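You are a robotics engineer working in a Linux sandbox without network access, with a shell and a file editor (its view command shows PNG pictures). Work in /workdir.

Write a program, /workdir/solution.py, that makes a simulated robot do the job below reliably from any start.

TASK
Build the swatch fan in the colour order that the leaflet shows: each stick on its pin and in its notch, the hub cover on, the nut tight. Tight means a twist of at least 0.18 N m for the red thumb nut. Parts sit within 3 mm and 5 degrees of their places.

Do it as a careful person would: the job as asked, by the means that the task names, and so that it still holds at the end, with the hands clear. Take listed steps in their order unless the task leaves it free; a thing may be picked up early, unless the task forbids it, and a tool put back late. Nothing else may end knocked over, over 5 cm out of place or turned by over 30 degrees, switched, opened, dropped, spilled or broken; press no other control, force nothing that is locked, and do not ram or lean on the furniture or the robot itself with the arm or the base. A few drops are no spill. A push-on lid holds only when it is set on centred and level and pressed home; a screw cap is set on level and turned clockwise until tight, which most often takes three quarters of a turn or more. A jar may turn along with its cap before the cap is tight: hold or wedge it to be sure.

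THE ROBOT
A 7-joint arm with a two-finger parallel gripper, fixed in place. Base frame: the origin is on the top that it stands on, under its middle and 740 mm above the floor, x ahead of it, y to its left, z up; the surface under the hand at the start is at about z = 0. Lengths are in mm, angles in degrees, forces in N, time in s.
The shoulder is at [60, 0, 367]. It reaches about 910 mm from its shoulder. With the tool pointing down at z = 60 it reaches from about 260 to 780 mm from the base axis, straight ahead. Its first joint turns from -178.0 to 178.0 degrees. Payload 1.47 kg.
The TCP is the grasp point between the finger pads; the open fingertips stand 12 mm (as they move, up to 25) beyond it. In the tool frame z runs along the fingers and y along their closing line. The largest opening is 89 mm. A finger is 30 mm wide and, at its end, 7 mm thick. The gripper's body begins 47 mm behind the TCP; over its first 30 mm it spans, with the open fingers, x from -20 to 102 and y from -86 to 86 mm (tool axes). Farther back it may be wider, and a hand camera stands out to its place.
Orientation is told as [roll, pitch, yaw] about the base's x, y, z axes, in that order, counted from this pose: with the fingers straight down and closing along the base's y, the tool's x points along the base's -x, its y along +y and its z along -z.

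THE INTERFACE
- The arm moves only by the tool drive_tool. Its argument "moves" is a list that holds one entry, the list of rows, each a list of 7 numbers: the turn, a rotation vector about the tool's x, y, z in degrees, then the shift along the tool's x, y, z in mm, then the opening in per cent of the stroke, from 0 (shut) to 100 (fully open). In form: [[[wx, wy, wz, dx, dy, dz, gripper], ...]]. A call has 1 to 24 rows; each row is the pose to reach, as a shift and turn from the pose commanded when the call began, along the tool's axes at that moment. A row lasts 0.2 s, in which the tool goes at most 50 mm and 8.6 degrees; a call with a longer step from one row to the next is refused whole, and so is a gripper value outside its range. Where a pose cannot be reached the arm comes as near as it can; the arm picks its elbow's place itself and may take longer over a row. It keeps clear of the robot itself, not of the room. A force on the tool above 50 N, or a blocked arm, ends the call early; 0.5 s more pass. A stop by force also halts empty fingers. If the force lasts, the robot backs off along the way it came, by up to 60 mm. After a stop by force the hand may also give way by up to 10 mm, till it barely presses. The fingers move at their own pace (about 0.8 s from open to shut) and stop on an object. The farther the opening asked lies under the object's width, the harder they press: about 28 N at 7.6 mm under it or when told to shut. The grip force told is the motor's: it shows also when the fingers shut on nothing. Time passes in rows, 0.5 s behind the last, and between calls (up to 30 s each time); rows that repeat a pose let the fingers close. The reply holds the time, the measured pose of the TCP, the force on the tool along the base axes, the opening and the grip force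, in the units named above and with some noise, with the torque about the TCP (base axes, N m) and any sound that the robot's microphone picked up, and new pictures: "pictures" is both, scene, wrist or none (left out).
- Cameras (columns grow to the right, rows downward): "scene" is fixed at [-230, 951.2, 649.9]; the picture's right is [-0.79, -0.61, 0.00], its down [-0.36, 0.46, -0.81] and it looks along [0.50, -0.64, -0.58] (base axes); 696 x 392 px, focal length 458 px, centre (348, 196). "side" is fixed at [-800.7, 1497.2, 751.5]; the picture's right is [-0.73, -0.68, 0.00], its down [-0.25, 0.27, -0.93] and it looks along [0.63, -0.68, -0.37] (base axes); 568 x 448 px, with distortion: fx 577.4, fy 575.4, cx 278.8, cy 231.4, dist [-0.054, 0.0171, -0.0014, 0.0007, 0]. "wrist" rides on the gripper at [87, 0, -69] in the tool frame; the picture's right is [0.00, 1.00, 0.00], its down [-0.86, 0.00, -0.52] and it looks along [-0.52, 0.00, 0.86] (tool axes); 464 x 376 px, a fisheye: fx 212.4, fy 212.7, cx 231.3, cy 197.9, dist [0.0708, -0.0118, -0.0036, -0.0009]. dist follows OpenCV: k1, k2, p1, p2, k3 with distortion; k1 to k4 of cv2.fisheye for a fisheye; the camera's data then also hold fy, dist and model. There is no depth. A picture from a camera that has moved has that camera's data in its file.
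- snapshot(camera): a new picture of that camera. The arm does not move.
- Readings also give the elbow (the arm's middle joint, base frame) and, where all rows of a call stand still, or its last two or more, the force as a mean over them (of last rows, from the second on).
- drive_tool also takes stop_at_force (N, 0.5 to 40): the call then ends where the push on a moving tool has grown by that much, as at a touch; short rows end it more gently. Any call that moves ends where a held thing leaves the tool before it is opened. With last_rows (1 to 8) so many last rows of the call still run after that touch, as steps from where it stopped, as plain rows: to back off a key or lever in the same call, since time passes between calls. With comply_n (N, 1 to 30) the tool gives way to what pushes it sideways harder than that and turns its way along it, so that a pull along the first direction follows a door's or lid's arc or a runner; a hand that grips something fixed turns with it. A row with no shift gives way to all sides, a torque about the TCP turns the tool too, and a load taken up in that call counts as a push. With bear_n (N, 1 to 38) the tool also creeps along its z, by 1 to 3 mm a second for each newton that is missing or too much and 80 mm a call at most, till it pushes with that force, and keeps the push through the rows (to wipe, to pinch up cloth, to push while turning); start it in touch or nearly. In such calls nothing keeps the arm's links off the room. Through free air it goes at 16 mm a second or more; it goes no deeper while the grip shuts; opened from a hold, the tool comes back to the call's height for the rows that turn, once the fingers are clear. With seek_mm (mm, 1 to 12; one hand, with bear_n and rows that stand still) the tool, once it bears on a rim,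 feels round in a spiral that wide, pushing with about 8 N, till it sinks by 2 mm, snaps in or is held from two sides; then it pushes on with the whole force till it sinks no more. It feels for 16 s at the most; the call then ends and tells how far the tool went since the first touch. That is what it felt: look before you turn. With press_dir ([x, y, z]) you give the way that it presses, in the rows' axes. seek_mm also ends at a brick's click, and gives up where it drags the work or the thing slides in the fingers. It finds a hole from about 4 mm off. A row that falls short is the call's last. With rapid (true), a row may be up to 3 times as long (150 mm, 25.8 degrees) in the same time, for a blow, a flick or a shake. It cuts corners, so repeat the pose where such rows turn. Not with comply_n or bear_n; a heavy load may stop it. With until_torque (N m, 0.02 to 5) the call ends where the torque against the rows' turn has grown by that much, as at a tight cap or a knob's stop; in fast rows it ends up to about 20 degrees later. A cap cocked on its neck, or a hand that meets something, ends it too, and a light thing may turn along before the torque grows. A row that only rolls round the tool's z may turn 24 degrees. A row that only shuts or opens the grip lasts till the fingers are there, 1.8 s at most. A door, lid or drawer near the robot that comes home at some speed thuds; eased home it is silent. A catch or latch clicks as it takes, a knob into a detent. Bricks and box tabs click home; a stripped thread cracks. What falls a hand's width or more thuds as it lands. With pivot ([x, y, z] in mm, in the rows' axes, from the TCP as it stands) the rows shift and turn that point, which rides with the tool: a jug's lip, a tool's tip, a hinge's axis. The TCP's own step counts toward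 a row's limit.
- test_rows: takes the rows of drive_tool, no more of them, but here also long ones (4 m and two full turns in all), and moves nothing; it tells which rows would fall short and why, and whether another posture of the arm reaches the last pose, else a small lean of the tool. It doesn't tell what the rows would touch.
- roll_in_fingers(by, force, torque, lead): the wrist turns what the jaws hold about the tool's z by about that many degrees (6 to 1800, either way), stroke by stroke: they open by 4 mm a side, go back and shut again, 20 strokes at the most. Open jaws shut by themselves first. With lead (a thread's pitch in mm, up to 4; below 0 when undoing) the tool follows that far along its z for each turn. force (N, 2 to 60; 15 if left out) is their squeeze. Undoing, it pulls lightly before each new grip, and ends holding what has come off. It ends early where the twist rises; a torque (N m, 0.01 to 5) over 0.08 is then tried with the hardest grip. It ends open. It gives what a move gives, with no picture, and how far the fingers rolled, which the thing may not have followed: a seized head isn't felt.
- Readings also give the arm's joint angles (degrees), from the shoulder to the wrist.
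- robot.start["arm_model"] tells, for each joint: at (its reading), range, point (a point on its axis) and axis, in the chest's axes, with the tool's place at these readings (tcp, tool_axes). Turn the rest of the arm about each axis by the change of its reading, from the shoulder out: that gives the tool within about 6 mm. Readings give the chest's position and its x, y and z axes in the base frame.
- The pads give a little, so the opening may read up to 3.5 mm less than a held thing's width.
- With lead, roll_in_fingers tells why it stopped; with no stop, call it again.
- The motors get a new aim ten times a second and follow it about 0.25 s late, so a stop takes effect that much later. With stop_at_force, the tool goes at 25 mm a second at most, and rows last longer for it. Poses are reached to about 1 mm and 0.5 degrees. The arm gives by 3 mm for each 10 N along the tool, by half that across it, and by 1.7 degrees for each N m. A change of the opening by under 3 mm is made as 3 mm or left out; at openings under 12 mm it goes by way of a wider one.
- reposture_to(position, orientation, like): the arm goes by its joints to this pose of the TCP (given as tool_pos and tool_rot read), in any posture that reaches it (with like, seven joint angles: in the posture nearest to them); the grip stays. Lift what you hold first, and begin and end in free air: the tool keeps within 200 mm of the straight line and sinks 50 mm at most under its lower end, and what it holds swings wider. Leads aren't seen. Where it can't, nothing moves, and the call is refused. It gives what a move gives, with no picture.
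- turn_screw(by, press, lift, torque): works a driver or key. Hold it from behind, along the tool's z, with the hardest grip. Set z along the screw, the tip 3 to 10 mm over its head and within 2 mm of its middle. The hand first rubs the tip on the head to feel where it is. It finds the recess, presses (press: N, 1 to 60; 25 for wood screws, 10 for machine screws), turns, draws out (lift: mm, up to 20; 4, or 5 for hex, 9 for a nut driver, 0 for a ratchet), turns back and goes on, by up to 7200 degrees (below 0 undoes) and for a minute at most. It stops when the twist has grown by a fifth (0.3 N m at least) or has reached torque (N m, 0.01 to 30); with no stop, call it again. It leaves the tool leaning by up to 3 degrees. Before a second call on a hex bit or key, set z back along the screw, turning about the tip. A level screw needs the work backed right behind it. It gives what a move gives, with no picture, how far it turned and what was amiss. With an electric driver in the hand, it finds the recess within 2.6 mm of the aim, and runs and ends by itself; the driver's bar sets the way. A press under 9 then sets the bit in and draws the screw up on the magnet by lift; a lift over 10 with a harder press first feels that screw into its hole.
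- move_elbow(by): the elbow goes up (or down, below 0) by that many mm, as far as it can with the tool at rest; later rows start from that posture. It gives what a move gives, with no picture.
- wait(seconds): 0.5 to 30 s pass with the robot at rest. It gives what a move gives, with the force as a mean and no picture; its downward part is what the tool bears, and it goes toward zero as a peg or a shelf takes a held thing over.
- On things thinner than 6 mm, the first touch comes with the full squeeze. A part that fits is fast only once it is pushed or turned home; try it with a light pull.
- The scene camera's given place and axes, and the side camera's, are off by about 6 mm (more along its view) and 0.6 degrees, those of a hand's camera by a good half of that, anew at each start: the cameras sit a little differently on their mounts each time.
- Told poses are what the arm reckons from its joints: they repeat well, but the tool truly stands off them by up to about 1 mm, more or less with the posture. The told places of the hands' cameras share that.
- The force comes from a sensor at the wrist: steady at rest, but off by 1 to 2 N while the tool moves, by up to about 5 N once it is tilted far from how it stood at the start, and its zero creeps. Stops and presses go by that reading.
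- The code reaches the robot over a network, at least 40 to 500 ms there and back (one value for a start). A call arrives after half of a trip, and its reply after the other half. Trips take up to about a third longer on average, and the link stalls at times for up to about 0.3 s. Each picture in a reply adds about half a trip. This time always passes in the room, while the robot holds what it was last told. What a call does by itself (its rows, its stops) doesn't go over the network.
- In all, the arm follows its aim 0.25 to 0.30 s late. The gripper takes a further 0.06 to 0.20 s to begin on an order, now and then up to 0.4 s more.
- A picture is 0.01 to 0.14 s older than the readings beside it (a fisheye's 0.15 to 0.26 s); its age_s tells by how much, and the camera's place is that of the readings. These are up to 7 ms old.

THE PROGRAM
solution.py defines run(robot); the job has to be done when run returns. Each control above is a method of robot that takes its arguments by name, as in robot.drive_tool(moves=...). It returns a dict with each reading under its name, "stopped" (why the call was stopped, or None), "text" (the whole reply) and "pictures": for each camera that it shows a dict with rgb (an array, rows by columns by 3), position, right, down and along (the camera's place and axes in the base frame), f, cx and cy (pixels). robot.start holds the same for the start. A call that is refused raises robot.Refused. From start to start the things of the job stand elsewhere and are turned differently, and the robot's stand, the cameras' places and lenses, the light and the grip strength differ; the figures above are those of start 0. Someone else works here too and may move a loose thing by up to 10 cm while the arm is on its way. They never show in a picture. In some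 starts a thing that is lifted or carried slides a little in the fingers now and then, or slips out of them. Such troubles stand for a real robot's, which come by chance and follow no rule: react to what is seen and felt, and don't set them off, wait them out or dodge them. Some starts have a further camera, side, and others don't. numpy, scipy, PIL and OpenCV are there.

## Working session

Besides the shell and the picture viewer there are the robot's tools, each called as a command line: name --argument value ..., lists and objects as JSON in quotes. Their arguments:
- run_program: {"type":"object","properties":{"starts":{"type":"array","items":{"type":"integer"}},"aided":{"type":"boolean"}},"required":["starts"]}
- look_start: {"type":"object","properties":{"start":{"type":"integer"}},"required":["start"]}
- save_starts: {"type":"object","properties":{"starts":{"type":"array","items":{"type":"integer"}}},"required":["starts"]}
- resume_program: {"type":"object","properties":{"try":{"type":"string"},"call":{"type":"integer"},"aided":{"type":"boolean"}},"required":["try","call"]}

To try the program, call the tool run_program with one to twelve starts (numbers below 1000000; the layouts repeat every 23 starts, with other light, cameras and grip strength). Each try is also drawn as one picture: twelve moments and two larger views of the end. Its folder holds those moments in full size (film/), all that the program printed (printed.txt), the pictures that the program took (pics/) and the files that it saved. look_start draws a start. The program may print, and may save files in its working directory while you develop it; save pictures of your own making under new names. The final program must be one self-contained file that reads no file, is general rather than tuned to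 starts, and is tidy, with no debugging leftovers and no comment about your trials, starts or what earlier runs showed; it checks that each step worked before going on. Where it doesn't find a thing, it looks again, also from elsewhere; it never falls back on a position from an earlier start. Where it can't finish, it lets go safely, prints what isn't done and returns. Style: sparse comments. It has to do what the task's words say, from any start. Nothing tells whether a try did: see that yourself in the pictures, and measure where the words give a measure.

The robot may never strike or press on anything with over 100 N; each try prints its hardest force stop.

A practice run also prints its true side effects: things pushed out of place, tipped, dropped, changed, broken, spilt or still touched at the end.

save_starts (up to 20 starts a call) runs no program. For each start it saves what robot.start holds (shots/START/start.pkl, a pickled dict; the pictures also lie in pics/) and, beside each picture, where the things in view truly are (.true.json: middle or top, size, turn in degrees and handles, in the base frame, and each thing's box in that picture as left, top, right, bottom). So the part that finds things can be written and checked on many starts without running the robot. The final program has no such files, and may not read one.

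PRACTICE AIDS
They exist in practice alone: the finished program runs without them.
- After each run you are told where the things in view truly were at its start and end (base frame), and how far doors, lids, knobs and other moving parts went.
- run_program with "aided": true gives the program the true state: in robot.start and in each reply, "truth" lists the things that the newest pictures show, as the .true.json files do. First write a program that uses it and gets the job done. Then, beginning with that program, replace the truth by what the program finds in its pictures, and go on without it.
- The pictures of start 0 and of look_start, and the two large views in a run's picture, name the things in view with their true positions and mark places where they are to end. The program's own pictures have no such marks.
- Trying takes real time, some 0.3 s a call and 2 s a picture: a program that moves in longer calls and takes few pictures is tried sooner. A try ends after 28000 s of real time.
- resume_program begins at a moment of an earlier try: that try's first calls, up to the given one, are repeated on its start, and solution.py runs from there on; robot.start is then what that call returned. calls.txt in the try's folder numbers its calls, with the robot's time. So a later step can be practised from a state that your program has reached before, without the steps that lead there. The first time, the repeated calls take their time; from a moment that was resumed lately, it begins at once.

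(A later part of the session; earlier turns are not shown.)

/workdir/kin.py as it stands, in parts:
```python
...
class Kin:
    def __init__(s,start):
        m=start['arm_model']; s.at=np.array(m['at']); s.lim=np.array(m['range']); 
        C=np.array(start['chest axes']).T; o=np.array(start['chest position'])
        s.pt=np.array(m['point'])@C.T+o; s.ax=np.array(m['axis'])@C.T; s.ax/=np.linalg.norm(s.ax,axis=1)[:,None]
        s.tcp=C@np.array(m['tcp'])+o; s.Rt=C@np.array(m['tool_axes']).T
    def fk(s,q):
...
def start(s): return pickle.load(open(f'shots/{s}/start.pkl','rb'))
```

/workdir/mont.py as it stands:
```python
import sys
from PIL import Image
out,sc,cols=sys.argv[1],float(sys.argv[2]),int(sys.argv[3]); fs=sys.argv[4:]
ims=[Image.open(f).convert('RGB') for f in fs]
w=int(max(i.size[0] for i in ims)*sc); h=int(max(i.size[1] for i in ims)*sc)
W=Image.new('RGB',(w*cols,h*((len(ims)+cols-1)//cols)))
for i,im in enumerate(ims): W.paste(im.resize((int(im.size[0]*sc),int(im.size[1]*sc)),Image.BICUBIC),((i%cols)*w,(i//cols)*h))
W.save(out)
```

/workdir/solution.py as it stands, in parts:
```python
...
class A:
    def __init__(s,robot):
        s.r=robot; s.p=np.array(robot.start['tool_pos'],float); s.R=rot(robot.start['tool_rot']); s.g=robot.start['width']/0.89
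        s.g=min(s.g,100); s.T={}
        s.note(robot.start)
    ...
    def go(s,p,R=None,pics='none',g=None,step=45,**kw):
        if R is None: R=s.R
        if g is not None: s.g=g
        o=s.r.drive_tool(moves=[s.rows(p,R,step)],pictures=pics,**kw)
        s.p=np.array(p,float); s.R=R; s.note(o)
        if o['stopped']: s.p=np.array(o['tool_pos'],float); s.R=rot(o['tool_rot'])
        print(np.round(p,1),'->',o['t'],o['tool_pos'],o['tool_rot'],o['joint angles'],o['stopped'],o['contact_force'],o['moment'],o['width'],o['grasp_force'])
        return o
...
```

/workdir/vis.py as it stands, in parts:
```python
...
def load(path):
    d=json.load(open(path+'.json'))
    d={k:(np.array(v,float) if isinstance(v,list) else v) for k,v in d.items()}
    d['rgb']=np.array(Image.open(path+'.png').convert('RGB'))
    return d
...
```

```bash
cd /workdir; cut -c1-260 runs/006_start0/printed.txt | head -26; python3 mont.py m0.png 1 3 runs/006_start0/pics/00[1-9]_wrist.png  runs/006_start0/pics/01[0-4]_wrist.png
```

```text
[176.7902913  302.87640019  22.        ]
[300 200 300] -> 1.6 [299.9, 199.4, 300.5] [0.0, -0.1, 0.1] [85.1, -39.7, -40.1, 147.9, -26.6, 66.8, -116.8] None [0.1, -0.2, 0.0] [0.04, 0.02, 0.0] 88.8 0.0
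[206.8 302.9  73.9] -> 4.0 [207.1, 303.0, 74.2] [0.0, 21.1, 0.1] [105.0, 26.6, -46.1, 141.5, 55.1, 47.1, -168.3] None [0.4, 0.0, -0.2] [0.01, 0.08, 0.01] 88.8 0.1
[196.1 279.9  73.9] -> 6.4 [196.4, 279.7, 73.9] [0.2, 21.2, -49.9] [108.0, 16.3, -45.5, 155.7, 85.2, 30.8, -147.3] None [0.4, -0.5, -0.1] [0.08, 0.06, -0.01] 88.8 0.2
[171.6 273.3  73.9] -> 8.9 [171.4, 272.9, 73.9] [0.3, 21.2, -100.0] [119.5, 14.7, -40.9, 157.6, 139.3, 13.5, -136.9] None [0.3, -0.1, 0.0] [0.03, 0.04, 0.01] 88.8 0.0
[150.8 287.9  73.9] -> 10.8 [157.4, 283.0, 73.9] [-0.2, 21.3, -132.3] [131.5, 22.5, -43.7, 150.4, 164.8, 2.9, -120.3] None [-0.3, -0.1, 0.0] [0.02, -0.03, -0.01] 88.8 0.1
[172.1 300.2  89.7] -> 12.6 [174.2, 301.1, 89.9] [0.1, 1.4, -132.0] [49.0, 26.8, 28.4, 130.8, 150.2, -27.2, -126.5] None [0.2, -0.3, -0.3] [0.04, 0.03, 0.0] 88.8 0.1
[175.8 297.5  89.7] -> 15.0 [179.1, 299.5, 89.9] [0.0, 1.2, -82.2] [30.8, 32.5, 49.0, 133.5, 131.7, -32.1, -159.8] None [0.0, -0.2, -0.1] [0.03, 0.0, 0.0] 88.8 0.0
[180.3 298.7  89.7] -> 17.3 [182.6, 301.7, 90.2] [0.3, 1.4, -42.2] [5.4, 77.5, 81.7, 138.1, 92.0, -73.8, -175.4] None [0.2, -0.1, 0.1] [0.01, 0.03, 0.0] 88.8 0.0
[182.2 302.9  89.7] -> 18.4 [183.2, 300.7, 91.3] [0.3, 1.3, -42.2] [5.3, 77.3, 81.8, 138.3, 92.2, -73.9, -175.4] None [0.0, -0.1, 0.0] [0.01, 0.0, 0.0] 88.8 0.1
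[300 330 200] -> 19.6 [188.5, 297.4, 97.9] [0.7, 1.3, -42.7] [2.5, 90.1, 86.5, 138.9, 86.5, -86.6, -175.7] None [0.0, 0.0, -0.2] [0.0, 0.0, -0.01] 88.8 0.0
[203.7 302.9 130.9] -> 21.1 [98.9, 344.2, 30.1] [1.0, -14.1, -43.2] [42.2, 78.1, 66.0, 119.9, 93.4, -76.9, -158.7] None [-0.1, 0.0, 0.0] [0.0, -0.02, 0.0] 88.8 0.0
[203.7 302.9  70.9] -> 22.2 [98.0, 344.2, 27.8] [0.1, -14.3, -42.8] [42.5, 78.4, 65.7, 118.9, 94.2, -76.6, -159.9] stopped in row 2: the force on the tool passed its limit at 59 N (the readings are from after the stop); the commanded pose is now the measured o
[ 98.  344.2  87.8] -> 23.7 [98.0, 343.0, 86.8] [0.4, -14.3, -42.8] [40.5, 70.4, 70.8, 121.7, 102.4, -77.5, -161.7] None [-0.3, 0.2, 0.0] [-0.03, -0.05, -0.01] 88.8 0.1
[209.7 283.9 139.2] -> 25.2 [199.0, 287.5, 135.2] [0.6, -23.8, -31.6] [21.6, 73.9, 78.5, 133.7, 95.4, -94.5, -175.7] None [-0.3, 0.1, 0.2] [-0.01, -0.05, -0.01] 88.8 0.2
[209.7 283.9  79.2] -> 26.6 [198.4, 288.8, 75.6] [0.7, -24.0, -31.7] [29.7, 68.1, 64.7, 131.6, 93.6, -80.9, -173.4] None [-0.2, 0.1, 0.0] [-0.02, -0.04, -0.01] 88.8 0.0
[209.7 283.9 139.2] -> 28.1 [198.9, 287.9, 135.4] [0.7, -23.9, -31.7] [21.7, 73.8, 78.5, 133.6, 95.4, -94.5, -175.6] None [-0.4, 0.3, 0.0] [-0.04, -0.06, -0.02] 88.8 0.0
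[170.2 265.4 139.2] -> 30.8 [158.3, 270.4, 135.6] [-0.5, -23.9, -101.4] [22.8, 61.0, 69.2, 119.2, 128.2, -75.0, -134.8] None [0.2, -0.2, -0.1] [0.01, 0.03, -0.01] 88.8 0.0
[170.2 265.4  79.2] -> 32.1 [158.5, 270.9, 75.0] [-0.5, -24.0, -101.3] [26.7, 66.8, 62.2, 117.5, 122.0, -70.6, -133.3] None [0.0, -0.1, -0.2] [0.01, 0.01, 0.0] 88.8 0.0
[170.2 265.4 139.2] -> 33.6 [158.9, 270.3, 135.2] [-0.5, -23.9, -101.4] [22.6, 61.2, 69.3, 119.2, 128.1, -75.1, -134.9] None [0.4, 0.4, -0.1] [-0.06, 0.06, -0.02] 88.8 0.1
[400 400 120] -> 35.5 [253.1, 322.0, 127.7] [-5.7, -14.0, -59.6] [14.3, 83.3, 83.2, 110.9, 100.6, -94.8, -175.5] None [-0.1, -0.3, 0.0] [0.04, -0.01, 0.0] 88.8 0.1
[400 400  40] -> 36.9 [256.3, 301.7, 50.7] [-5.5, -14.1, -59.7] [15.0, 80.4, 70.0, 113.1, 98.3, -81.4, -175.4] None [0.1, 0.1, -0.1] [-0.02, 0.02, -0.01] 88.8 0.0
[400 400  40] -> 38.0 [256.1, 301.8, 50.8] [-5.6, -14.0, -59.7] [14.9, 80.4, 70.1, 113.1, 98.3, -81.4, -175.4] None [0.0, 0.0, 0.0] [-0.01, 0.0, 0.0] 88.8 0.1
[400 400   0] -> 39.6 [256.2, 301.7, 48.3] [-5.5, -14.0, -59.7] [15.1, 80.5, 69.7, 113.1, 98.1, -81.2, -175.3] stopped in row 3: the force on the tool changed by as much as was asked; the commanded pose now lies on the row's line, as far along as the tool got 
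touch 100 [256.2, 301.8, 48.3] [0.2, -0.3, 0.3] 88.8
[400 400  40] -> 41.9 [262.5, 305.1, 48.9] [-5.6, -13.9, -60.2] [11.4, 93.3, 77.9, 111.6, 89.0, -93.5, -175.5] None [-0.1, -0.2, -0.3] [0.02, -0.01, 0.01] 88.8 0.2
```

View /workdir/m0.png

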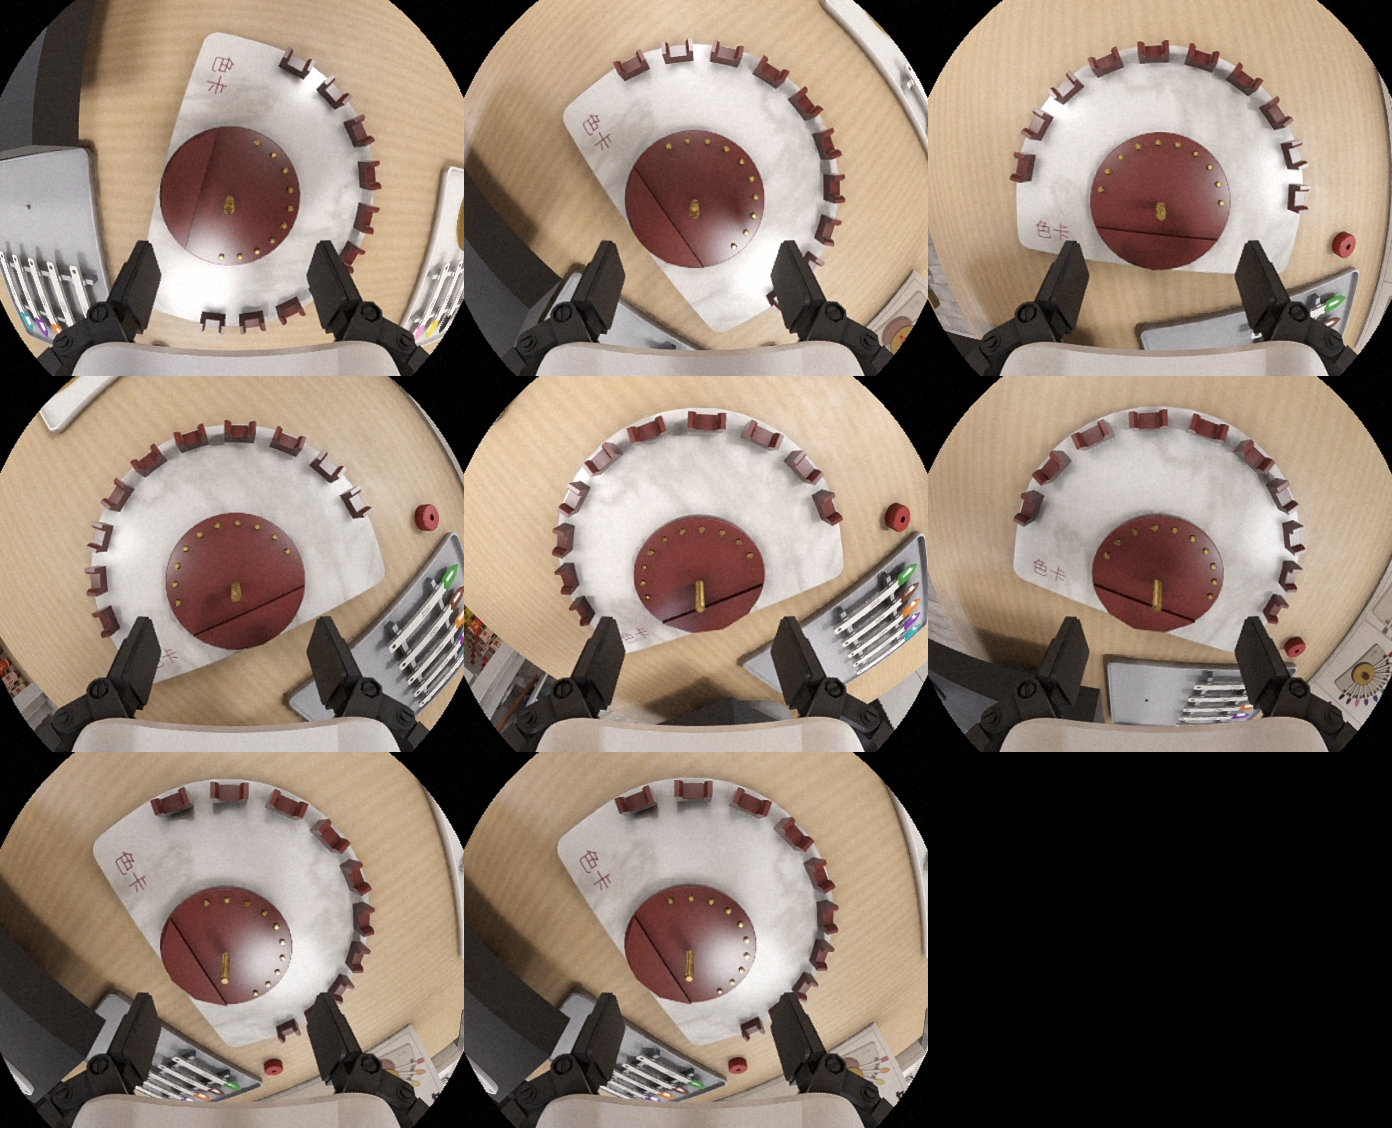

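```bash
cd /workdir; python3 - <<'E'
from vis import *
def crop(f,box,k):
    im=Image.open(f).crop(box); return im.resize((im.size[0]*k,im.size[1]*k),Image.BICUBIC)
W=Image.new('RGB',(1500,1100))
W.paste(crop('runs/004_start0/pics/013_wrist.png',(160,120,320,215),6),(0,0))
W.paste(crop('runs/004_start0/pics/025_wrist.png',(325,65,464,125),7),(0,600))
W.paste(crop('runs/004_start0/pics/013_wrist.png',(200,235,285,285),6),(980,0))
W.paste(crop('runs/004_start0/pics/013_wrist.png',(345,135,415,215),7),(980,320))
W.save('m0.png')
E
```

```text
(no output)
```

View /workdir/m0.png

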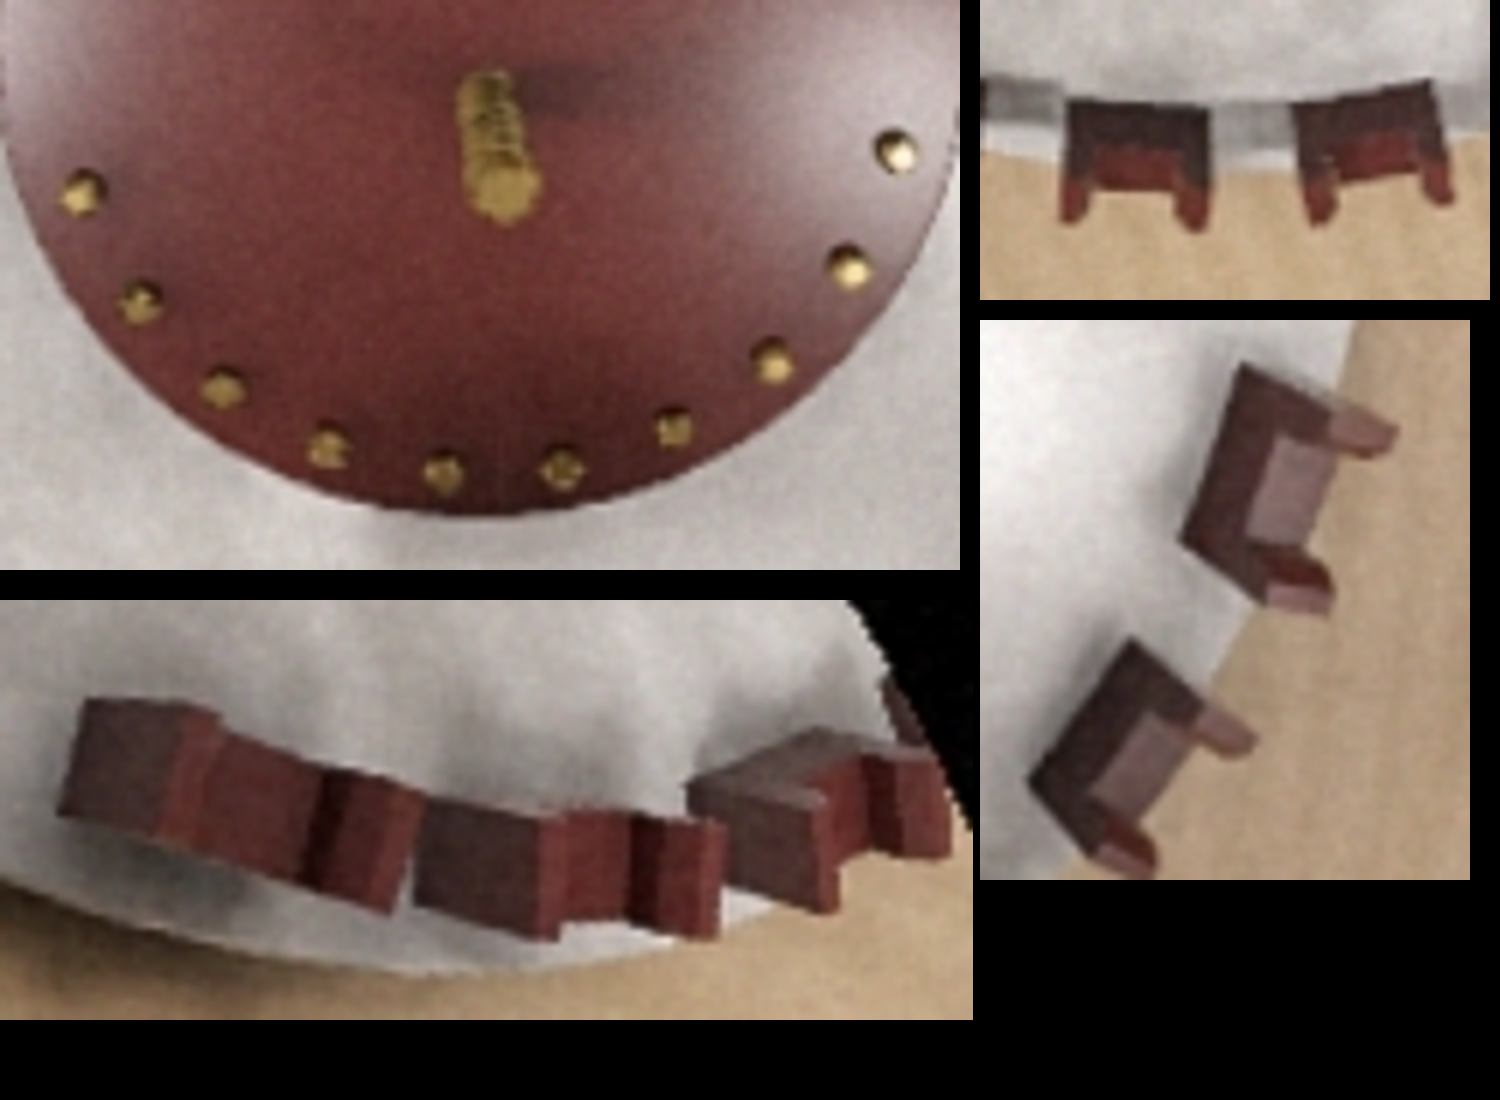

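```bash
cd /workdir; cat > lib1.py <<'E'
import numpy as np, os, pickle, json
from scipy.spatial.transform import Rotation as Rot
DOWN=np.diag([-1.,1,-1])
def turn(v):
    a=np.linalg.norm(v)
    if a<1e-12: return np.eye(3)
    x,y,z=np.asarray(v)/a; K=np.array([[0,-z,y],[z,0,-x],[-y,x,0]])
    return np.eye(3)+np.sin(a)*K+(1-np.cos(a))*K@K
def rot(rpy): return Rot.from_euler('xyz',rpy,degrees=True).as_matrix()@DOWN
def rpy(R): return Rot.from_matrix(R@DOWN).as_euler('xyz',degrees=True)
def rvec(R): return Rot.from_matrix(R).as_rotvec()
def wrap(a): return (a+180)%360-180
def lean(yaw,az,t):
    a=np.radians(az)
    return turn(np.radians(t)*np.array([np.sin(a),-np.cos(a),0]))@rot([0,0,yaw])
class Kin:
    def __init__(s,start):
        m=start['arm_model']; s.at=np.array(m['at']); s.lim=np.array(m['range'])
        C=np.array(start['chest axes']).T; o=np.array(start['chest position'])
        s.pt=np.array(m['point'])@C.T+o; s.ax=np.array(m['axis'])@C.T; s.ax/=np.linalg.norm(s.ax,axis=1)[:,None]
        s.tcp=C@np.array(m['tcp'])+o; s.Rt=Rot.from_matrix(C@np.array(m['tool_axes']).T).as_matrix()
    def fk(s,q):
        R=np.eye(3); t=np.zeros(3); pts=[]; axs=[]
        for i in range(7):
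            pts.append(R@s.pt[i]+t); axs.append(R@s.ax[i])
            Q=turn(s.ax[i]*np.radians(q[i]-s.at[i]))
            t=t+R@(s.pt[i]-Q@s.pt[i]); R=R@Q
        return R@s.tcp+t,R@s.Rt,np.array(pts),np.array(axs)
    def ik(s,p,R,margin=4):
        d=p-R[:,2]*247-s.pt[0]; az=np.degrees(np.arctan2(d[1],d[0]))
        q=np.array([az,30,0,120,0,30,wrap(180+az-rpy(R)[2])])
        lo,hi=s.lim[:,0]+margin,s.lim[:,1]-margin; lo[3]=30; hi[3]=s.lim[3,1]-2
        q=np.clip(q,lo,hi)
        for it in range(60):
            t,Rq,pts,axs=s.fk(q)
            e=np.r_[(p-t)/300,rvec(R@Rq.T)]
            J=np.vstack([np.cross(axs,t-pts).T/300,axs.T])
            w=np.array([1e-4,1e-4,.03,1e-4,.01,1e-4,1e-4])*(1 if it<40 else 0.01)
            pull=np.radians([0,0,-q[2],0,-q[4],0,0])*(it<40)
            free=np.ones(7,bool)
            for _ in range(3):
                Jf=J*free
                dq=np.linalg.solve(Jf.T@Jf+np.diag(w**2+1e-5),Jf.T@e+w**2*pull*free)
                bad=((q<=lo)&(dq<0))|((q>=hi)&(dq>0))
                if not (bad&free).any(): break
                free&=~bad
            dq=np.degrees(dq)*free; dq*=min(1,20/max(abs(dq).max(),1e-9))
            q=np.clip(q+dq,lo,hi)
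        return q if np.linalg.norm(e)<2e-3 else None
class A:
    def __init__(s,robot):
        s.r=robot; s.T={}; s.note(robot.start); s.g=min(100,robot.start['width']/0.888)
        s.k=Kin(robot.start if 'arm_model' in robot.start else pickle.load(open('/workdir/shots/0/start.pkl','rb')))
    def note(s,o):
        s.o=o; s.p=np.array(o['tool_pos'],float); s.R=rot(o['tool_rot'])
        for t in o.get('truth',[]) or []: s.T[t['name']]=t
        return o
    def show(s,p):
        o=s.o
        print(np.round(p,1),'->',o['t'],o['tool_pos'],o['tool_rot'],np.round(o['joint angles']).astype(int).tolist(),(o['stopped'] or '')[:60],o['contact_force'],o['moment'],o['width'],o['grasp_force'])
    def rows(s,p,R,step=45):
        p=np.array(p,float)
        d=s.R.T@(p-s.p); w=np.degrees(rvec(s.R.T@R))
        n=int(max(1,np.ceil(np.linalg.norm(d)/step),np.ceil(np.linalg.norm(w)/8.2)))
        rows=[[*(w*(i+1)/n),*(d*(i+1)/n),s.g] for i in range(n)]
        return [[float(x) for x in r] for r in rows]
    def go(s,p,R=None,pics='none',g=None,step=45,**kw):
        if R is None: R=s.R
        if g is not None: s.g=g
        s.note(s.r.drive_tool(moves=[s.rows(p,R,step)],pictures=pics,**kw)); s.show(p)
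        return s.o
    def post(s,p,R):
        q=s.k.ik(np.array(p,float),R); print('like',np.round(q))
        s.note(s.r.reposture_to(position=[float(x) for x in p],orientation=[float(x) for x in rpy(R)],like=[float(x) for x in q])); s.show(p)
        return s.o
    def snap(s,c='wrist'): return s.r.snapshot(camera=c)
E
cat lib1.py - > solution.py <<'E'
def run(robot):
    a=A(robot)
    S=a.T['swatch stand']; y=np.radians(S['yaw']); H=np.array(S['centre'][:2])-31.5*np.array([-np.sin(y),np.cos(y)])
    H=np.array([*H,22]); print(H)
    o=a.post([300,200,300],rot([0,0,0])); print(o['text'])
    for yaw in (50,0,-50,-100,-150,160,110,75):
        a.post([H[0]+10,H[1]+30,110],rot([0,0,yaw])); o=a.snap()
    print(o['text'])
    for k in (0,4,9):
        yaw=S['yaw']+171-18*k; d=np.array([np.cos(np.radians(yaw)),np.sin(np.radians(yaw)),0])
        a.post(H+88*d+[0,0,100],rot([0,0,yaw]))
        a.go(H+88*d+[0,0,35],rot([0,0,yaw]),'wrist',g=13)
        a.go(H+88*d+[0,0,100],rot([0,0,yaw]))
    a.post([400,400,120],rot([0,0,0]))
    R=rot([0,0,0])
    for g in (100,60,35,22,15,10,0):
        a.go([400,400,40],R,g=g); a.go([400,400,32],R,pics='wrist')
        o=a.go([400,400,5],R,stop_at_force=2,step=1.5)
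        o=a.note(robot.wait(seconds=0.5)); print('touch',g,o['tool_pos'],o['contact_force'],o['width'])
        a.go([400,400,40],R)
    for d in ([.3,0,0],[.3,0,0],[.3,0,0],[-.3,0,0],[-.3,0,0],[0,.3,0],[0,.3,0],[0,-.3,0],[0,0,-2],[0,0,-2],[0,0,-2],[0,0,0],[0,0,0],[0,0,5],[1,0,0],[-1,0,0]):
        p=a.p.copy(); a.go(a.p+d); print(d,np.round(a.p-p,1))
E
python3 - <<'E'
from lib1 import *
import time
k=Kin(pickle.load(open('/workdir/shots/0/start.pkl','rb')))
t=time.time()
for r in (170,200,230,260,400,600,700,712):
  for rel in (0,90):
    print(r,rel,[None if q is None else np.round(q).astype(int).tolist() for z in (25,120) for q in [k.ik(np.array([60+r,0,z]),rot([0,0,rel]))]])
print(time.time()-t)
E
```

```text
170 0 [[26, 28, -34, 179, -35, -27, -153], None]
170 90 [[-26, 28, 34, 179, 35, -27, 63], None]
200 0 [[7, 21, -10, 176, -12, -18, -171], [36, -34, -58, 179, -57, 34, -145]]
200 90 [[0, 21, 0, 177, 0, -18, 90], [-36, -34, 58, 179, 57, 34, 56]]
230 0 [[4, 21, -7, 172, -12, -12, -171], [12, -17, -17, 177, -14, 20, -171]]
230 90 [[0, 21, 0, 172, 0, -12, 90], [0, -17, 0, 177, 0, 20, 90]]
260 0 [[1, 21, -4, 167, -12, -8, -171], [20, -11, -24, 171, -13, 20, -171]]
260 90 [[0, 21, 0, 167, 0, -8, 90], [0, -10, 0, 171, 0, 19, 90]]
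400 0 [[-6, 30, 4, 141, -12, 10, -171], [-27, 13, 25, 143, -12, 26, -171]]
400 90 [[0, 29, 0, 141, 0, 10, 90], [0, 11, 0, 144, 0, 25, 90]]
600 0 [[-9, 53, 11, 92, -15, 36, -171], [-13, 41, 16, 95, -15, 46, -171]]
600 90 [[0, 52, 0, 93, 0, 35, 90], [0, 40, 0, 95, 0, 44, 90]]
700 0 [[-10, 76, 22, 49, -25, 59, -171], [-11, 65, 23, 54, -23, 65, -171]]
700 90 [[0, 74, 0, 49, 0, 56, 90], [0, 63, 0, 55, 0, 63, 90]]
712 0 [[-10, 83, 29, 36, -32, 65, -171], [-11, 70, 27, 44, -27, 70, -171]]
712 90 [[0, 80, 0, 38, 0, 62, 90], [0, 68, 0, 45, 0, 67, 90]]
0.45895838737487793
```

run_program --starts '[0]' --aided true

```text
start 0: the program ran to its end; ended at 106 s after 78 calls; force stops 0; side effects: none; picture: runs/007_start0/film.png
truly, at the start (base frame, mm): swatch stand middle [186.0, 333.0, 27.0], turned -17.0 degrees; blue swatch stick middle [323.0, 688.0, 17.0], turned -3.0 degrees; red swatch stick middle [321.0, 654.0, 17.0], turned -3.0 degrees; black swatch stick middle [319.0, 620.0, 17.0], turned -3.0 degrees; yellow swatch stick middle [317.0, 586.0, 17.0], turned -3.0 degrees; pink swatch stick middle [315.0, 552.0, 17.0], turned -3.0 degrees; hub cover middle [201.0, 626.0, 12.0], turned -93.0 degrees; green swatch stick middle [306.0, 149.0, 17.0], turned 1.0 degrees; brown swatch stick middle [306.0, 115.0, 17.0], turned 1.0 degrees; orange swatch stick middle [306.0, 81.0, 17.0], turned 1.0 degrees; purple swatch stick middle [307.0, 47.0, 17.0], turned 1.0 degrees; teal swatch stick middle [307.0, 13.0, 17.0], turned 1.0 degrees; red thumb nut middle [360.0, 218.0, 7.0], turned -10.0 degrees; swatch fan leaflet middle [550.0, 202.0, 133.0], turned -91.0 degrees; grey swatch tray middle [263.0, 81.0, 9.0], turned -89.0 degrees
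truly, at the end (base frame, mm): swatch stand middle [140.0, 395.0, 27.0], turned -16.0 degrees; blue swatch stick middle [323.0, 688.0, 17.0], turned -3.0 degrees; red swatch stick middle [321.0, 654.0, 17.0], turned -3.0 degrees; black swatch stick middle [319.0, 620.0, 17.0], turned -3.0 degrees; yellow swatch stick middle [317.0, 586.0, 17.0], turned -3.0 degrees; pink swatch stick middle [315.0, 552.0, 17.0], turned -3.0 degrees; hub cover middle [201.0, 626.0, 12.0], turned -93.0 degrees; green swatch stick middle [306.0, 149.0, 17.0], turned 1.0 degrees; brown swatch stick middle [306.0, 115.0, 17.0], turned 1.0 degrees; orange swatch stick middle [306.0, 81.0, 17.0], turned 1.0 degrees; purple swatch stick middle [307.0, 47.0, 17.0], turned 1.0 degrees; teal swatch stick middle [307.0, 13.0, 17.0], turned 1.0 degrees; red thumb nut middle [360.0, 218.0, 7.0], turned -10.0 degrees; swatch fan leaflet middle [550.0, 202.0, 133.0], turned -91.0 degrees; white swatch tray middle [276.0, 622.0, 9.0], turned -93.0 degrees; grey swatch tray middle [263.0, 81.0, 9.0], turned -89.0 degrees
40, 5, 114, -8, 26, -125]  [0.2, 0.1, -0.4] [-0.01, 0.02, -0.01] 0.0 22.9
[0.3, 0, 0] [ 1.   0.7 -0.2]
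[400.5 400.   40.3] -> 93.7 [400.1, 399.9, 40.2] [0.1, -0.3, -0.3] [44, 40, 5, 114, -8, 26, -125]  [0.0, 0.0, -0.3] [0.0, 0.01, -0.01] 0.0 22.5
[0.3, 0, 0] [-0.1 -0.1 -0.1]
[399.8 399.9  40.2] -> 94.6 [400.1, 399.9, 40.2] [0.1, -0.3, -0.3] [44, 40, 5, 114, -8, 26, -125]  [0.1, 0.0, -0.4] [0.0, 0.02, 0.0] 0.0 22.7
[-0.3, 0, 0] [0. 0. 0.]
[399.8 399.9  40.2] -> 95.5 [400.1, 399.9, 40.2] [0.1, -0.3, -0.3] [44, 40, 5, 114, -8, 26, -125]  [0.2, 0.0, -0.3] [-0.01, 0.03, -0.01] 0.0 23.0
[-0.3, 0, 0] [0. 0. 0.]
[400.1 400.2  40.2] -> 96.5 [400.1, 399.9, 40.3] [0.1, -0.3, -0.3] [44, 40, 5, 114, -8, 26, -125]  [-0.1, -0.1, -0.4] [0.01, -0.01, -0.01] 0.0 22.9
[0, 0.3, 0] [0.  0.  0.1]
[400.1 400.2  40.3] -> 97.5 [400.1, 399.9, 40.2] [0.1, -0.3, -0.3] [44, 40, 5, 114, -8, 26, -125]  [-0.1, 0.0, -0.4] [0.0, -0.01, 0.0] 0.0 22.9
[0, 0.3, 0] [ 0.   0.  -0.1]
[400.1 399.6  40.2] -> 98.4 [400.1, 399.9, 40.3] [0.1, -0.3, -0.3] [44, 40, 5, 114, -8, 26, -125]  [0.1, 0.2, -0.2] [-0.03, 0.02, -0.01] 0.0 23.0
[0, -0.3, 0] [0.  0.  0.1]
[400.1 399.9  38.3] -> 99.3 [399.9, 400.0, 38.2] [0.1, -0.3, -0.3] [44, 40, 5, 114, -8, 26, -125]  [0.1, -0.3, 0.1] [0.05, 0.01, -0.01] 0.0 22.7
[0, 0, -2] [-0.2  0.1 -2.1]
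[399.9 400.   36.2] -> 100.3 [400.1, 399.9, 36.3] [0.2, -0.3, -0.3] [44, 40, 5, 114, -8, 26, -125]  [-0.1, -0.2, 0.1] [0.03, 0.0, 0.0] 0.0 22.8
[0, 0, -2] [ 0.2 -0.1 -1.9]
[400.1 399.9  34.3] -> 101.2 [400.2, 399.9, 34.2] [0.1, -0.3, -0.3] [44, 41, 5, 114, -8, 26, -125]  [0.1, -0.2, 0.2] [0.04, 0.02, 0.0] 0.0 22.3
[0, 0, -2] [ 0.1  0.  -2.1]
[400.2 399.9  34.2] -> 102.2 [400.2, 399.9, 34.4] [0.1, -0.3, -0.3] [44, 41, 5, 114, -8, 26, -125]  [0.1, -0.4, -0.2] [0.06, 0.02, 0.0] 0.0 22.4
[0, 0, 0] [0.  0.  0.2]
[400.2 399.9  34.4] -> 103.1 [400.2, 399.9, 34.3] [0.1, -0.3, -0.3] [44, 41, 5, 114, -8, 26, -125]  [0.1, -0.2, -0.1] [0.04, 0.02, 0.0] 0.0 22.6
[0, 0, 0] [ 0.   0.  -0.1]
[400.2 399.9  39.3] -> 104.0 [400.1, 399.8, 39.2] [0.1, -0.3, -0.3] [44, 40, 5, 114, -8, 26, -125]  [0.2, -0.2, -0.3] [0.03, 0.03, -0.01] 0.0 22.5
[0, 0, 5] [-0.1 -0.1  4.9]
[401.1 399.8  39.2] -> 105.0 [400.3, 400.0, 39.3] [0.1, -0.3, -0.3] [44, 40, 5, 114, -8, 26, -125]  [0.1, -0.1, -0.3] [0.02, 0.02, 0.0] 0.0 22.5
[1, 0, 0] [0.2 0.2 0.1]
[399.3 400.   39.3] -> 105.9 [400.3, 400.0, 39.3] [0.1, -0.3, -0.3] [44, 40, 5, 114, -8, 26, -125]  [0.0, -0.3, -0.1] [0.04, 0.01, 0.0] 0.0 22.6
[-1, 0, 0] [0. 0. 0.]
```

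```bash
cd /workdir; grep -v '^\[400.[0-9] ' runs/007_start0/printed.txt | cut -c1-200 | grep -v '^\[400 400  [34]' | head -76; python3 mont.py m0.png 1 4 $(ls runs/007_start0/pics/*_wrist.png | sed -n '2,13p')
```

```text
[176.7902913  302.87640019  22.        ]
like [  40.  -30.    0.  149.   -0.   61. -140.]
[300 200 300] -> 2.0 [300.2, 199.4, 299.9] [0.2, -0.1, 0.1] [41, -30, -1, 149, 0, 60, -140]  [0.1, -0.2, 0.0] [0.03, 0.02, 0.0] 88.8 0.1
t: 2.0
tool_pos: [300.2, 199.4, 299.9]
tool_rot: [0.2, -0.1, 0.1]
contact_force: [0.1, -0.2, 0.0]
moment: [0.03, 0.02, 0.0]
width: 88.8
grasp_force: 0.1
joint angles: [40.6, -30.1, -0.9, 149.4, -0.4, 60.4, -140.1]
elbow: [-16.1, -67.1, 647.1]
chest position: [-0.3, -0.1, 366.9]
chest axes: [[1.0, 0.0, 0.0], [0.0, 1.0, 0.0], [0.0, 0.0, 1.0]]
like [  69.    7.   -0.  152.   -0.   20. -161.]
[186.8 332.9 110. ] -> 3.8 [186.9, 332.6, 109.5] [-0.1, -0.1, 50.0] [71, 7, -2, 153, 0, 20, -161]  [0.4, -0.1, -0.2] [0.01, 0.06, 0.0] 88.8 0.0
like [  69.    7.   -0.  152.   -0.   20. -111.]
[186.8 332.9 110. ] -> 6.1 [186.6, 333.0, 110.3] [-0.1, -0.1, -0.3] [68, 7, 1, 152, -1, 20, -110]  [0.0, 0.1, -0.1] [-0.01, 0.0, 0.0] 88.8 0.1
like [ 69.   7.  -0. 152.  -0.  20. -61.]
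[186.8 332.9 110. ] -> 8.3 [186.5, 333.0, 110.0] [-0.1, -0.1, -50.2] [72, 7, -3, 152, 1, 20, -61]  [0.0, 0.0, -0.3] [0.0, 0.01, 0.0] 88.8 0.0
like [ 69.   7.  -0. 152.  -0.  20. -11.]
[186.8 332.9 110. ] -> 10.6 [187.0, 333.1, 110.2] [-0.1, -0.2, -100.2] [70, 7, -1, 152, 1, 21, -11]  [0.4, 0.4, -0.3] [-0.04, 0.05, -0.01] 88.8 0.1
like [ 69.   7.  -0. 152.  -0.  20.  39.]
[186.8 332.9 110. ] -> 12.9 [187.1, 332.6, 109.9] [0.1, 0.0, -150.3] [75, 7, -6, 152, 2, 20, 38]  [0.1, -0.1, 0.0] [0.01, 0.02, 0.0] 88.8 0.0
like [ 69.   7.  -0. 152.  -0.  20.  89.]
[186.8 332.9 110. ] -> 15.2 [186.8, 332.7, 109.9] [0.2, 0.1, 159.9] [73, 7, -3, 152, 1, 20, 89]  [0.1, 0.0, -0.2] [0.01, 0.01, 0.0] 88.8 0.1
like [ 69.   7.  -0. 152.  -0.  20. 139.]
[186.8 332.9 110. ] -> 17.5 [186.9, 332.6, 110.7] [0.1, 0.1, 109.8] [71, 7, -2, 152, 1, 21, 139]  [-0.2, 0.0, 0.0] [0.0, -0.03, 0.0] 88.8 0.0
like [ 82.   7. -12. 152.   4.  20. 171.]
[186.8 332.9 110. ] -> 19.4 [187.2, 333.0, 109.9] [-0.1, -0.2, 74.8] [83, 7, -13, 153, 5, 20, 171]  [0.0, 0.1, 0.1] [-0.01, -0.01, -0.01] 88.8 0.1
taken
like [ 84.   3.  -0. 155.  -0.  22. 110.]
[ 97.7 341.5 122. ] -> 21.9 [97.5, 341.6, 122.5] [-0.1, 0.2, 154.2] [83, 3, 1, 155, 0, 22, 110]  [0.2, 0.1, -0.3] [-0.01, 0.03, 0.0] 88.8 0.0
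[ 97.7 341.5  57. ] -> 23.2 [97.2, 341.4, 56.3] [0.2, -0.4, 153.8] [82, 18, 2, 154, 0, 9, 110]  [-0.1, -0.2, 0.4] [0.03, -0.01, -0.01] 11.6 0.1
[ 97.7 341.5 122. ] -> 24.5 [98.3, 340.7, 122.1] [0.0, 0.3, 153.8] [82, 3, 2, 155, -1, 22, 111]  [0.6, -0.1, -0.1] [0.01, 0.08, -0.01] 11.6 0.0
like [ 72.  12.  -0. 141.  -0.  26. 170.]
[189. 390. 122.] -> 26.6 [189.1, 390.6, 122.4] [0.1, -0.1, 81.8] [74, 12, -2, 141, 1, 26, 169]  [-0.3, -0.2, 0.0] [0.03, -0.05, 0.0] 11.6 0.0
[189. 390.  57.] -> 27.8 [189.5, 389.4, 56.7] [0.0, -0.1, 82.2] [77, 24, -4, 140, 6, 16, 164]  [0.0, 0.0, -0.3] [0.01, 0.0, 0.0] 11.6 0.1
[189. 390. 122.] -> 29.0 [188.3, 389.5, 121.7] [-0.1, 0.2, 81.9] [84, 13, -11, 141, 5, 26, 166]  [0.1, -0.5, -0.3] [0.06, 0.02, -0.01] 11.6 0.0
like [  55.    5.   -0.  153.   -0.   23. -117.]
[263.9 290.6 122. ] -> 35.5 [263.5, 290.8, 122.2] [-0.2, -0.1, -8.0] [45, 5, 10, 153, -2, 23, -115]  [0.0, -0.2, 0.2] [0.04, -0.01, 0.0] 11.6 0.1
[263.9 290.6  57. ] -> 36.6 [264.1, 291.1, 56.5] [0.1, 0.3, -8.0] [47, 19, 6, 151, -10, 10, -110]  [0.1, -0.1, 0.3] [0.02, 0.02, 0.0] 11.6 0.1
[263.9 290.6 122. ] -> 37.9 [263.2, 290.2, 122.1] [0.1, -0.3, -8.0] [42, 4, 12, 153, -3, 22, -115]  [0.3, -0.1, -0.3] [0.03, 0.04, -0.01] 11.6 0.0
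like [  50.   29.   -0.  116.   -0.   36. -130.]
[400 400 120] -> 39.7 [400.3, 399.9, 119.9] [0.0, -0.1, -0.2] [48, 28, 2, 116, -2, 36, -129]  [0.1, -0.2, 0.0] [0.03, 0.01, 0.0] 11.6 0.1
[400 400   5] -> 46.3 [399.7, 400.1, 12.7] [-0.2, 0.0, -0.3] [47, 44, 2, 112, -4, 24, -127] stopped in row 16: the force on the tool changed by as much  [0.1, -0.5, 0.4] [0.05, 0.01, 0.0] 88.8 0.1
touch 100 [399.7, 400.2, 12.7] [0.0, -0.3, 0.2] 88.8
[400 400   5] -> 53.6 [399.9, 399.7, 22.7] [0.3, 0.0, 0.1] [46, 42, 3, 113, -5, 24, -127] stopped in row 8: the force on the tool changed by as much a [0.4, -0.2, 0.3] [0.03, 0.03, 0.0] 53.5 0.0
touch 60 [399.8, 399.6, 22.7] [0.3, -0.2, 0.2] 53.5
[400 400   5] -> 60.7 [400.3, 400.4, 25.1] [0.1, -0.3, 0.2] [46, 42, 3, 113, -6, 25, -127] stopped in row 8: the force on the tool changed by as much a [0.4, -0.3, 0.3] [0.05, 0.04, 0.0] 30.7 0.1
touch 35 [400.2, 400.4, 25.1] [0.3, -0.2, 0.1] 30.7
[400 400   5] -> 67.7 [399.7, 400.1, 25.6] [0.1, -0.3, 0.2] [46, 42, 4, 114, -6, 24, -126] stopped in row 7: the force on the tool changed by as much a [0.2, -0.2, 0.4] [0.01, 0.05, 0.0] 19.5 0.5
touch 22 [399.7, 400.0, 25.6] [0.2, -0.1, 0.2] 19.5
[400 400   5] -> 74.5 [400.2, 400.2, 25.3] [0.0, -0.2, 0.2] [45, 42, 4, 113, -7, 25, -126] stopped in row 6: the force on the tool changed by as much a [0.2, -0.6, 0.1] [0.06, 0.07, 0.0] 13.5 0.3
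touch 15 [400.2, 400.2, 25.3] [0.4, -0.3, -0.2] 13.5
[400 400   5] -> 81.5 [400.3, 399.5, 25.3] [0.0, 0.0, 0.2] [45, 42, 4, 113, -7, 25, -126] stopped in row 7: the force on the tool changed by as much a [0.1, -0.2, 0.3] [0.04, 0.02, 0.0] 9.6 0.1
touch 10 [400.3, 399.4, 25.3] [-0.1, -0.3, 0.1] 9.6
[400 400   5] -> 88.5 [400.6, 400.0, 24.2] [0.0, 0.0, 0.2] [44, 42, 5, 113, -8, 25, -125] stopped in row 7: the force on the tool changed by as much a [0.1, -0.3, 0.3] [0.03, 0.04, 0.0] 0.0 22.6
touch 0 [400.6, 400.0, 24.2] [0.3, -0.2, 0.3] 0.0
[399.4 399.2  40.6] -> 91.8 [399.2, 399.3, 40.5] [0.1, -0.3, -0.3] [44, 40, 5, 114, -8, 26, -125]  [0.0, 0.0, -0.2] [-0.01, 0.01, -0.01] 0.0 22.7
[0.3, 0, 0] [ 0.1  0.1 -0.1]
[399.5 399.3  40.5] -> 92.7 [400.2, 400.0, 40.3] [0.2, -0.3, -0.3] [44, 40, 5, 114, -8, 26, -125]  [0.2, 0.1, -0.4] [-0.01, 0.02, -0.01] 0.0 22.9
[0.3, 0, 0] [ 1.   0.7 -0.2]
[0.3, 0, 0] [-0.1 -0.1 -0.1]
[399.8 399.9  40.2] -> 94.6 [400.1, 399.9, 40.2] [0.1, -0.3, -0.3] [44, 40, 5, 114, -8, 26, -125]  [0.1, 0.0, -0.4] [0.0, 0.02, 0.0] 0.0 22.7
[-0.3, 0, 0] [0. 0. 0.]
[399.8 399.9  40.2] -> 95.5 [400.1, 399.9, 40.2] [0.1, -0.3, -0.3] [44, 40, 5, 114, -8, 26, -125]  [0.2, 0.0, -0.3] [-0.01, 0.03, -0.01] 0.0 23.0
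[-0.3, 0, 0] [0. 0. 0.]
[0, 0.3, 0] [0.  0.  0.1]
[0, 0.3, 0] [ 0.   0.  -0.1]
[0, -0.3, 0] [0.  0.  0.1]
[0, 0, -2] [-0.2  0.1 -2.1]
[399.9 400.   36.2] -> 100.3 [400.1, 399.9, 36.3] [0.2, -0.3, -0.3] [44, 40, 5, 114, -8, 26, -125]  [-0.1, -0.2, 0.1] [0.03, 0.0, 0.0] 0.0 22.8
[0, 0, -2] [ 0.2 -0.1 -1.9]
[0, 0, -2] [ 0.1  0.  -2.1]
[0, 0, 0] [0.  0.  0.2]
```

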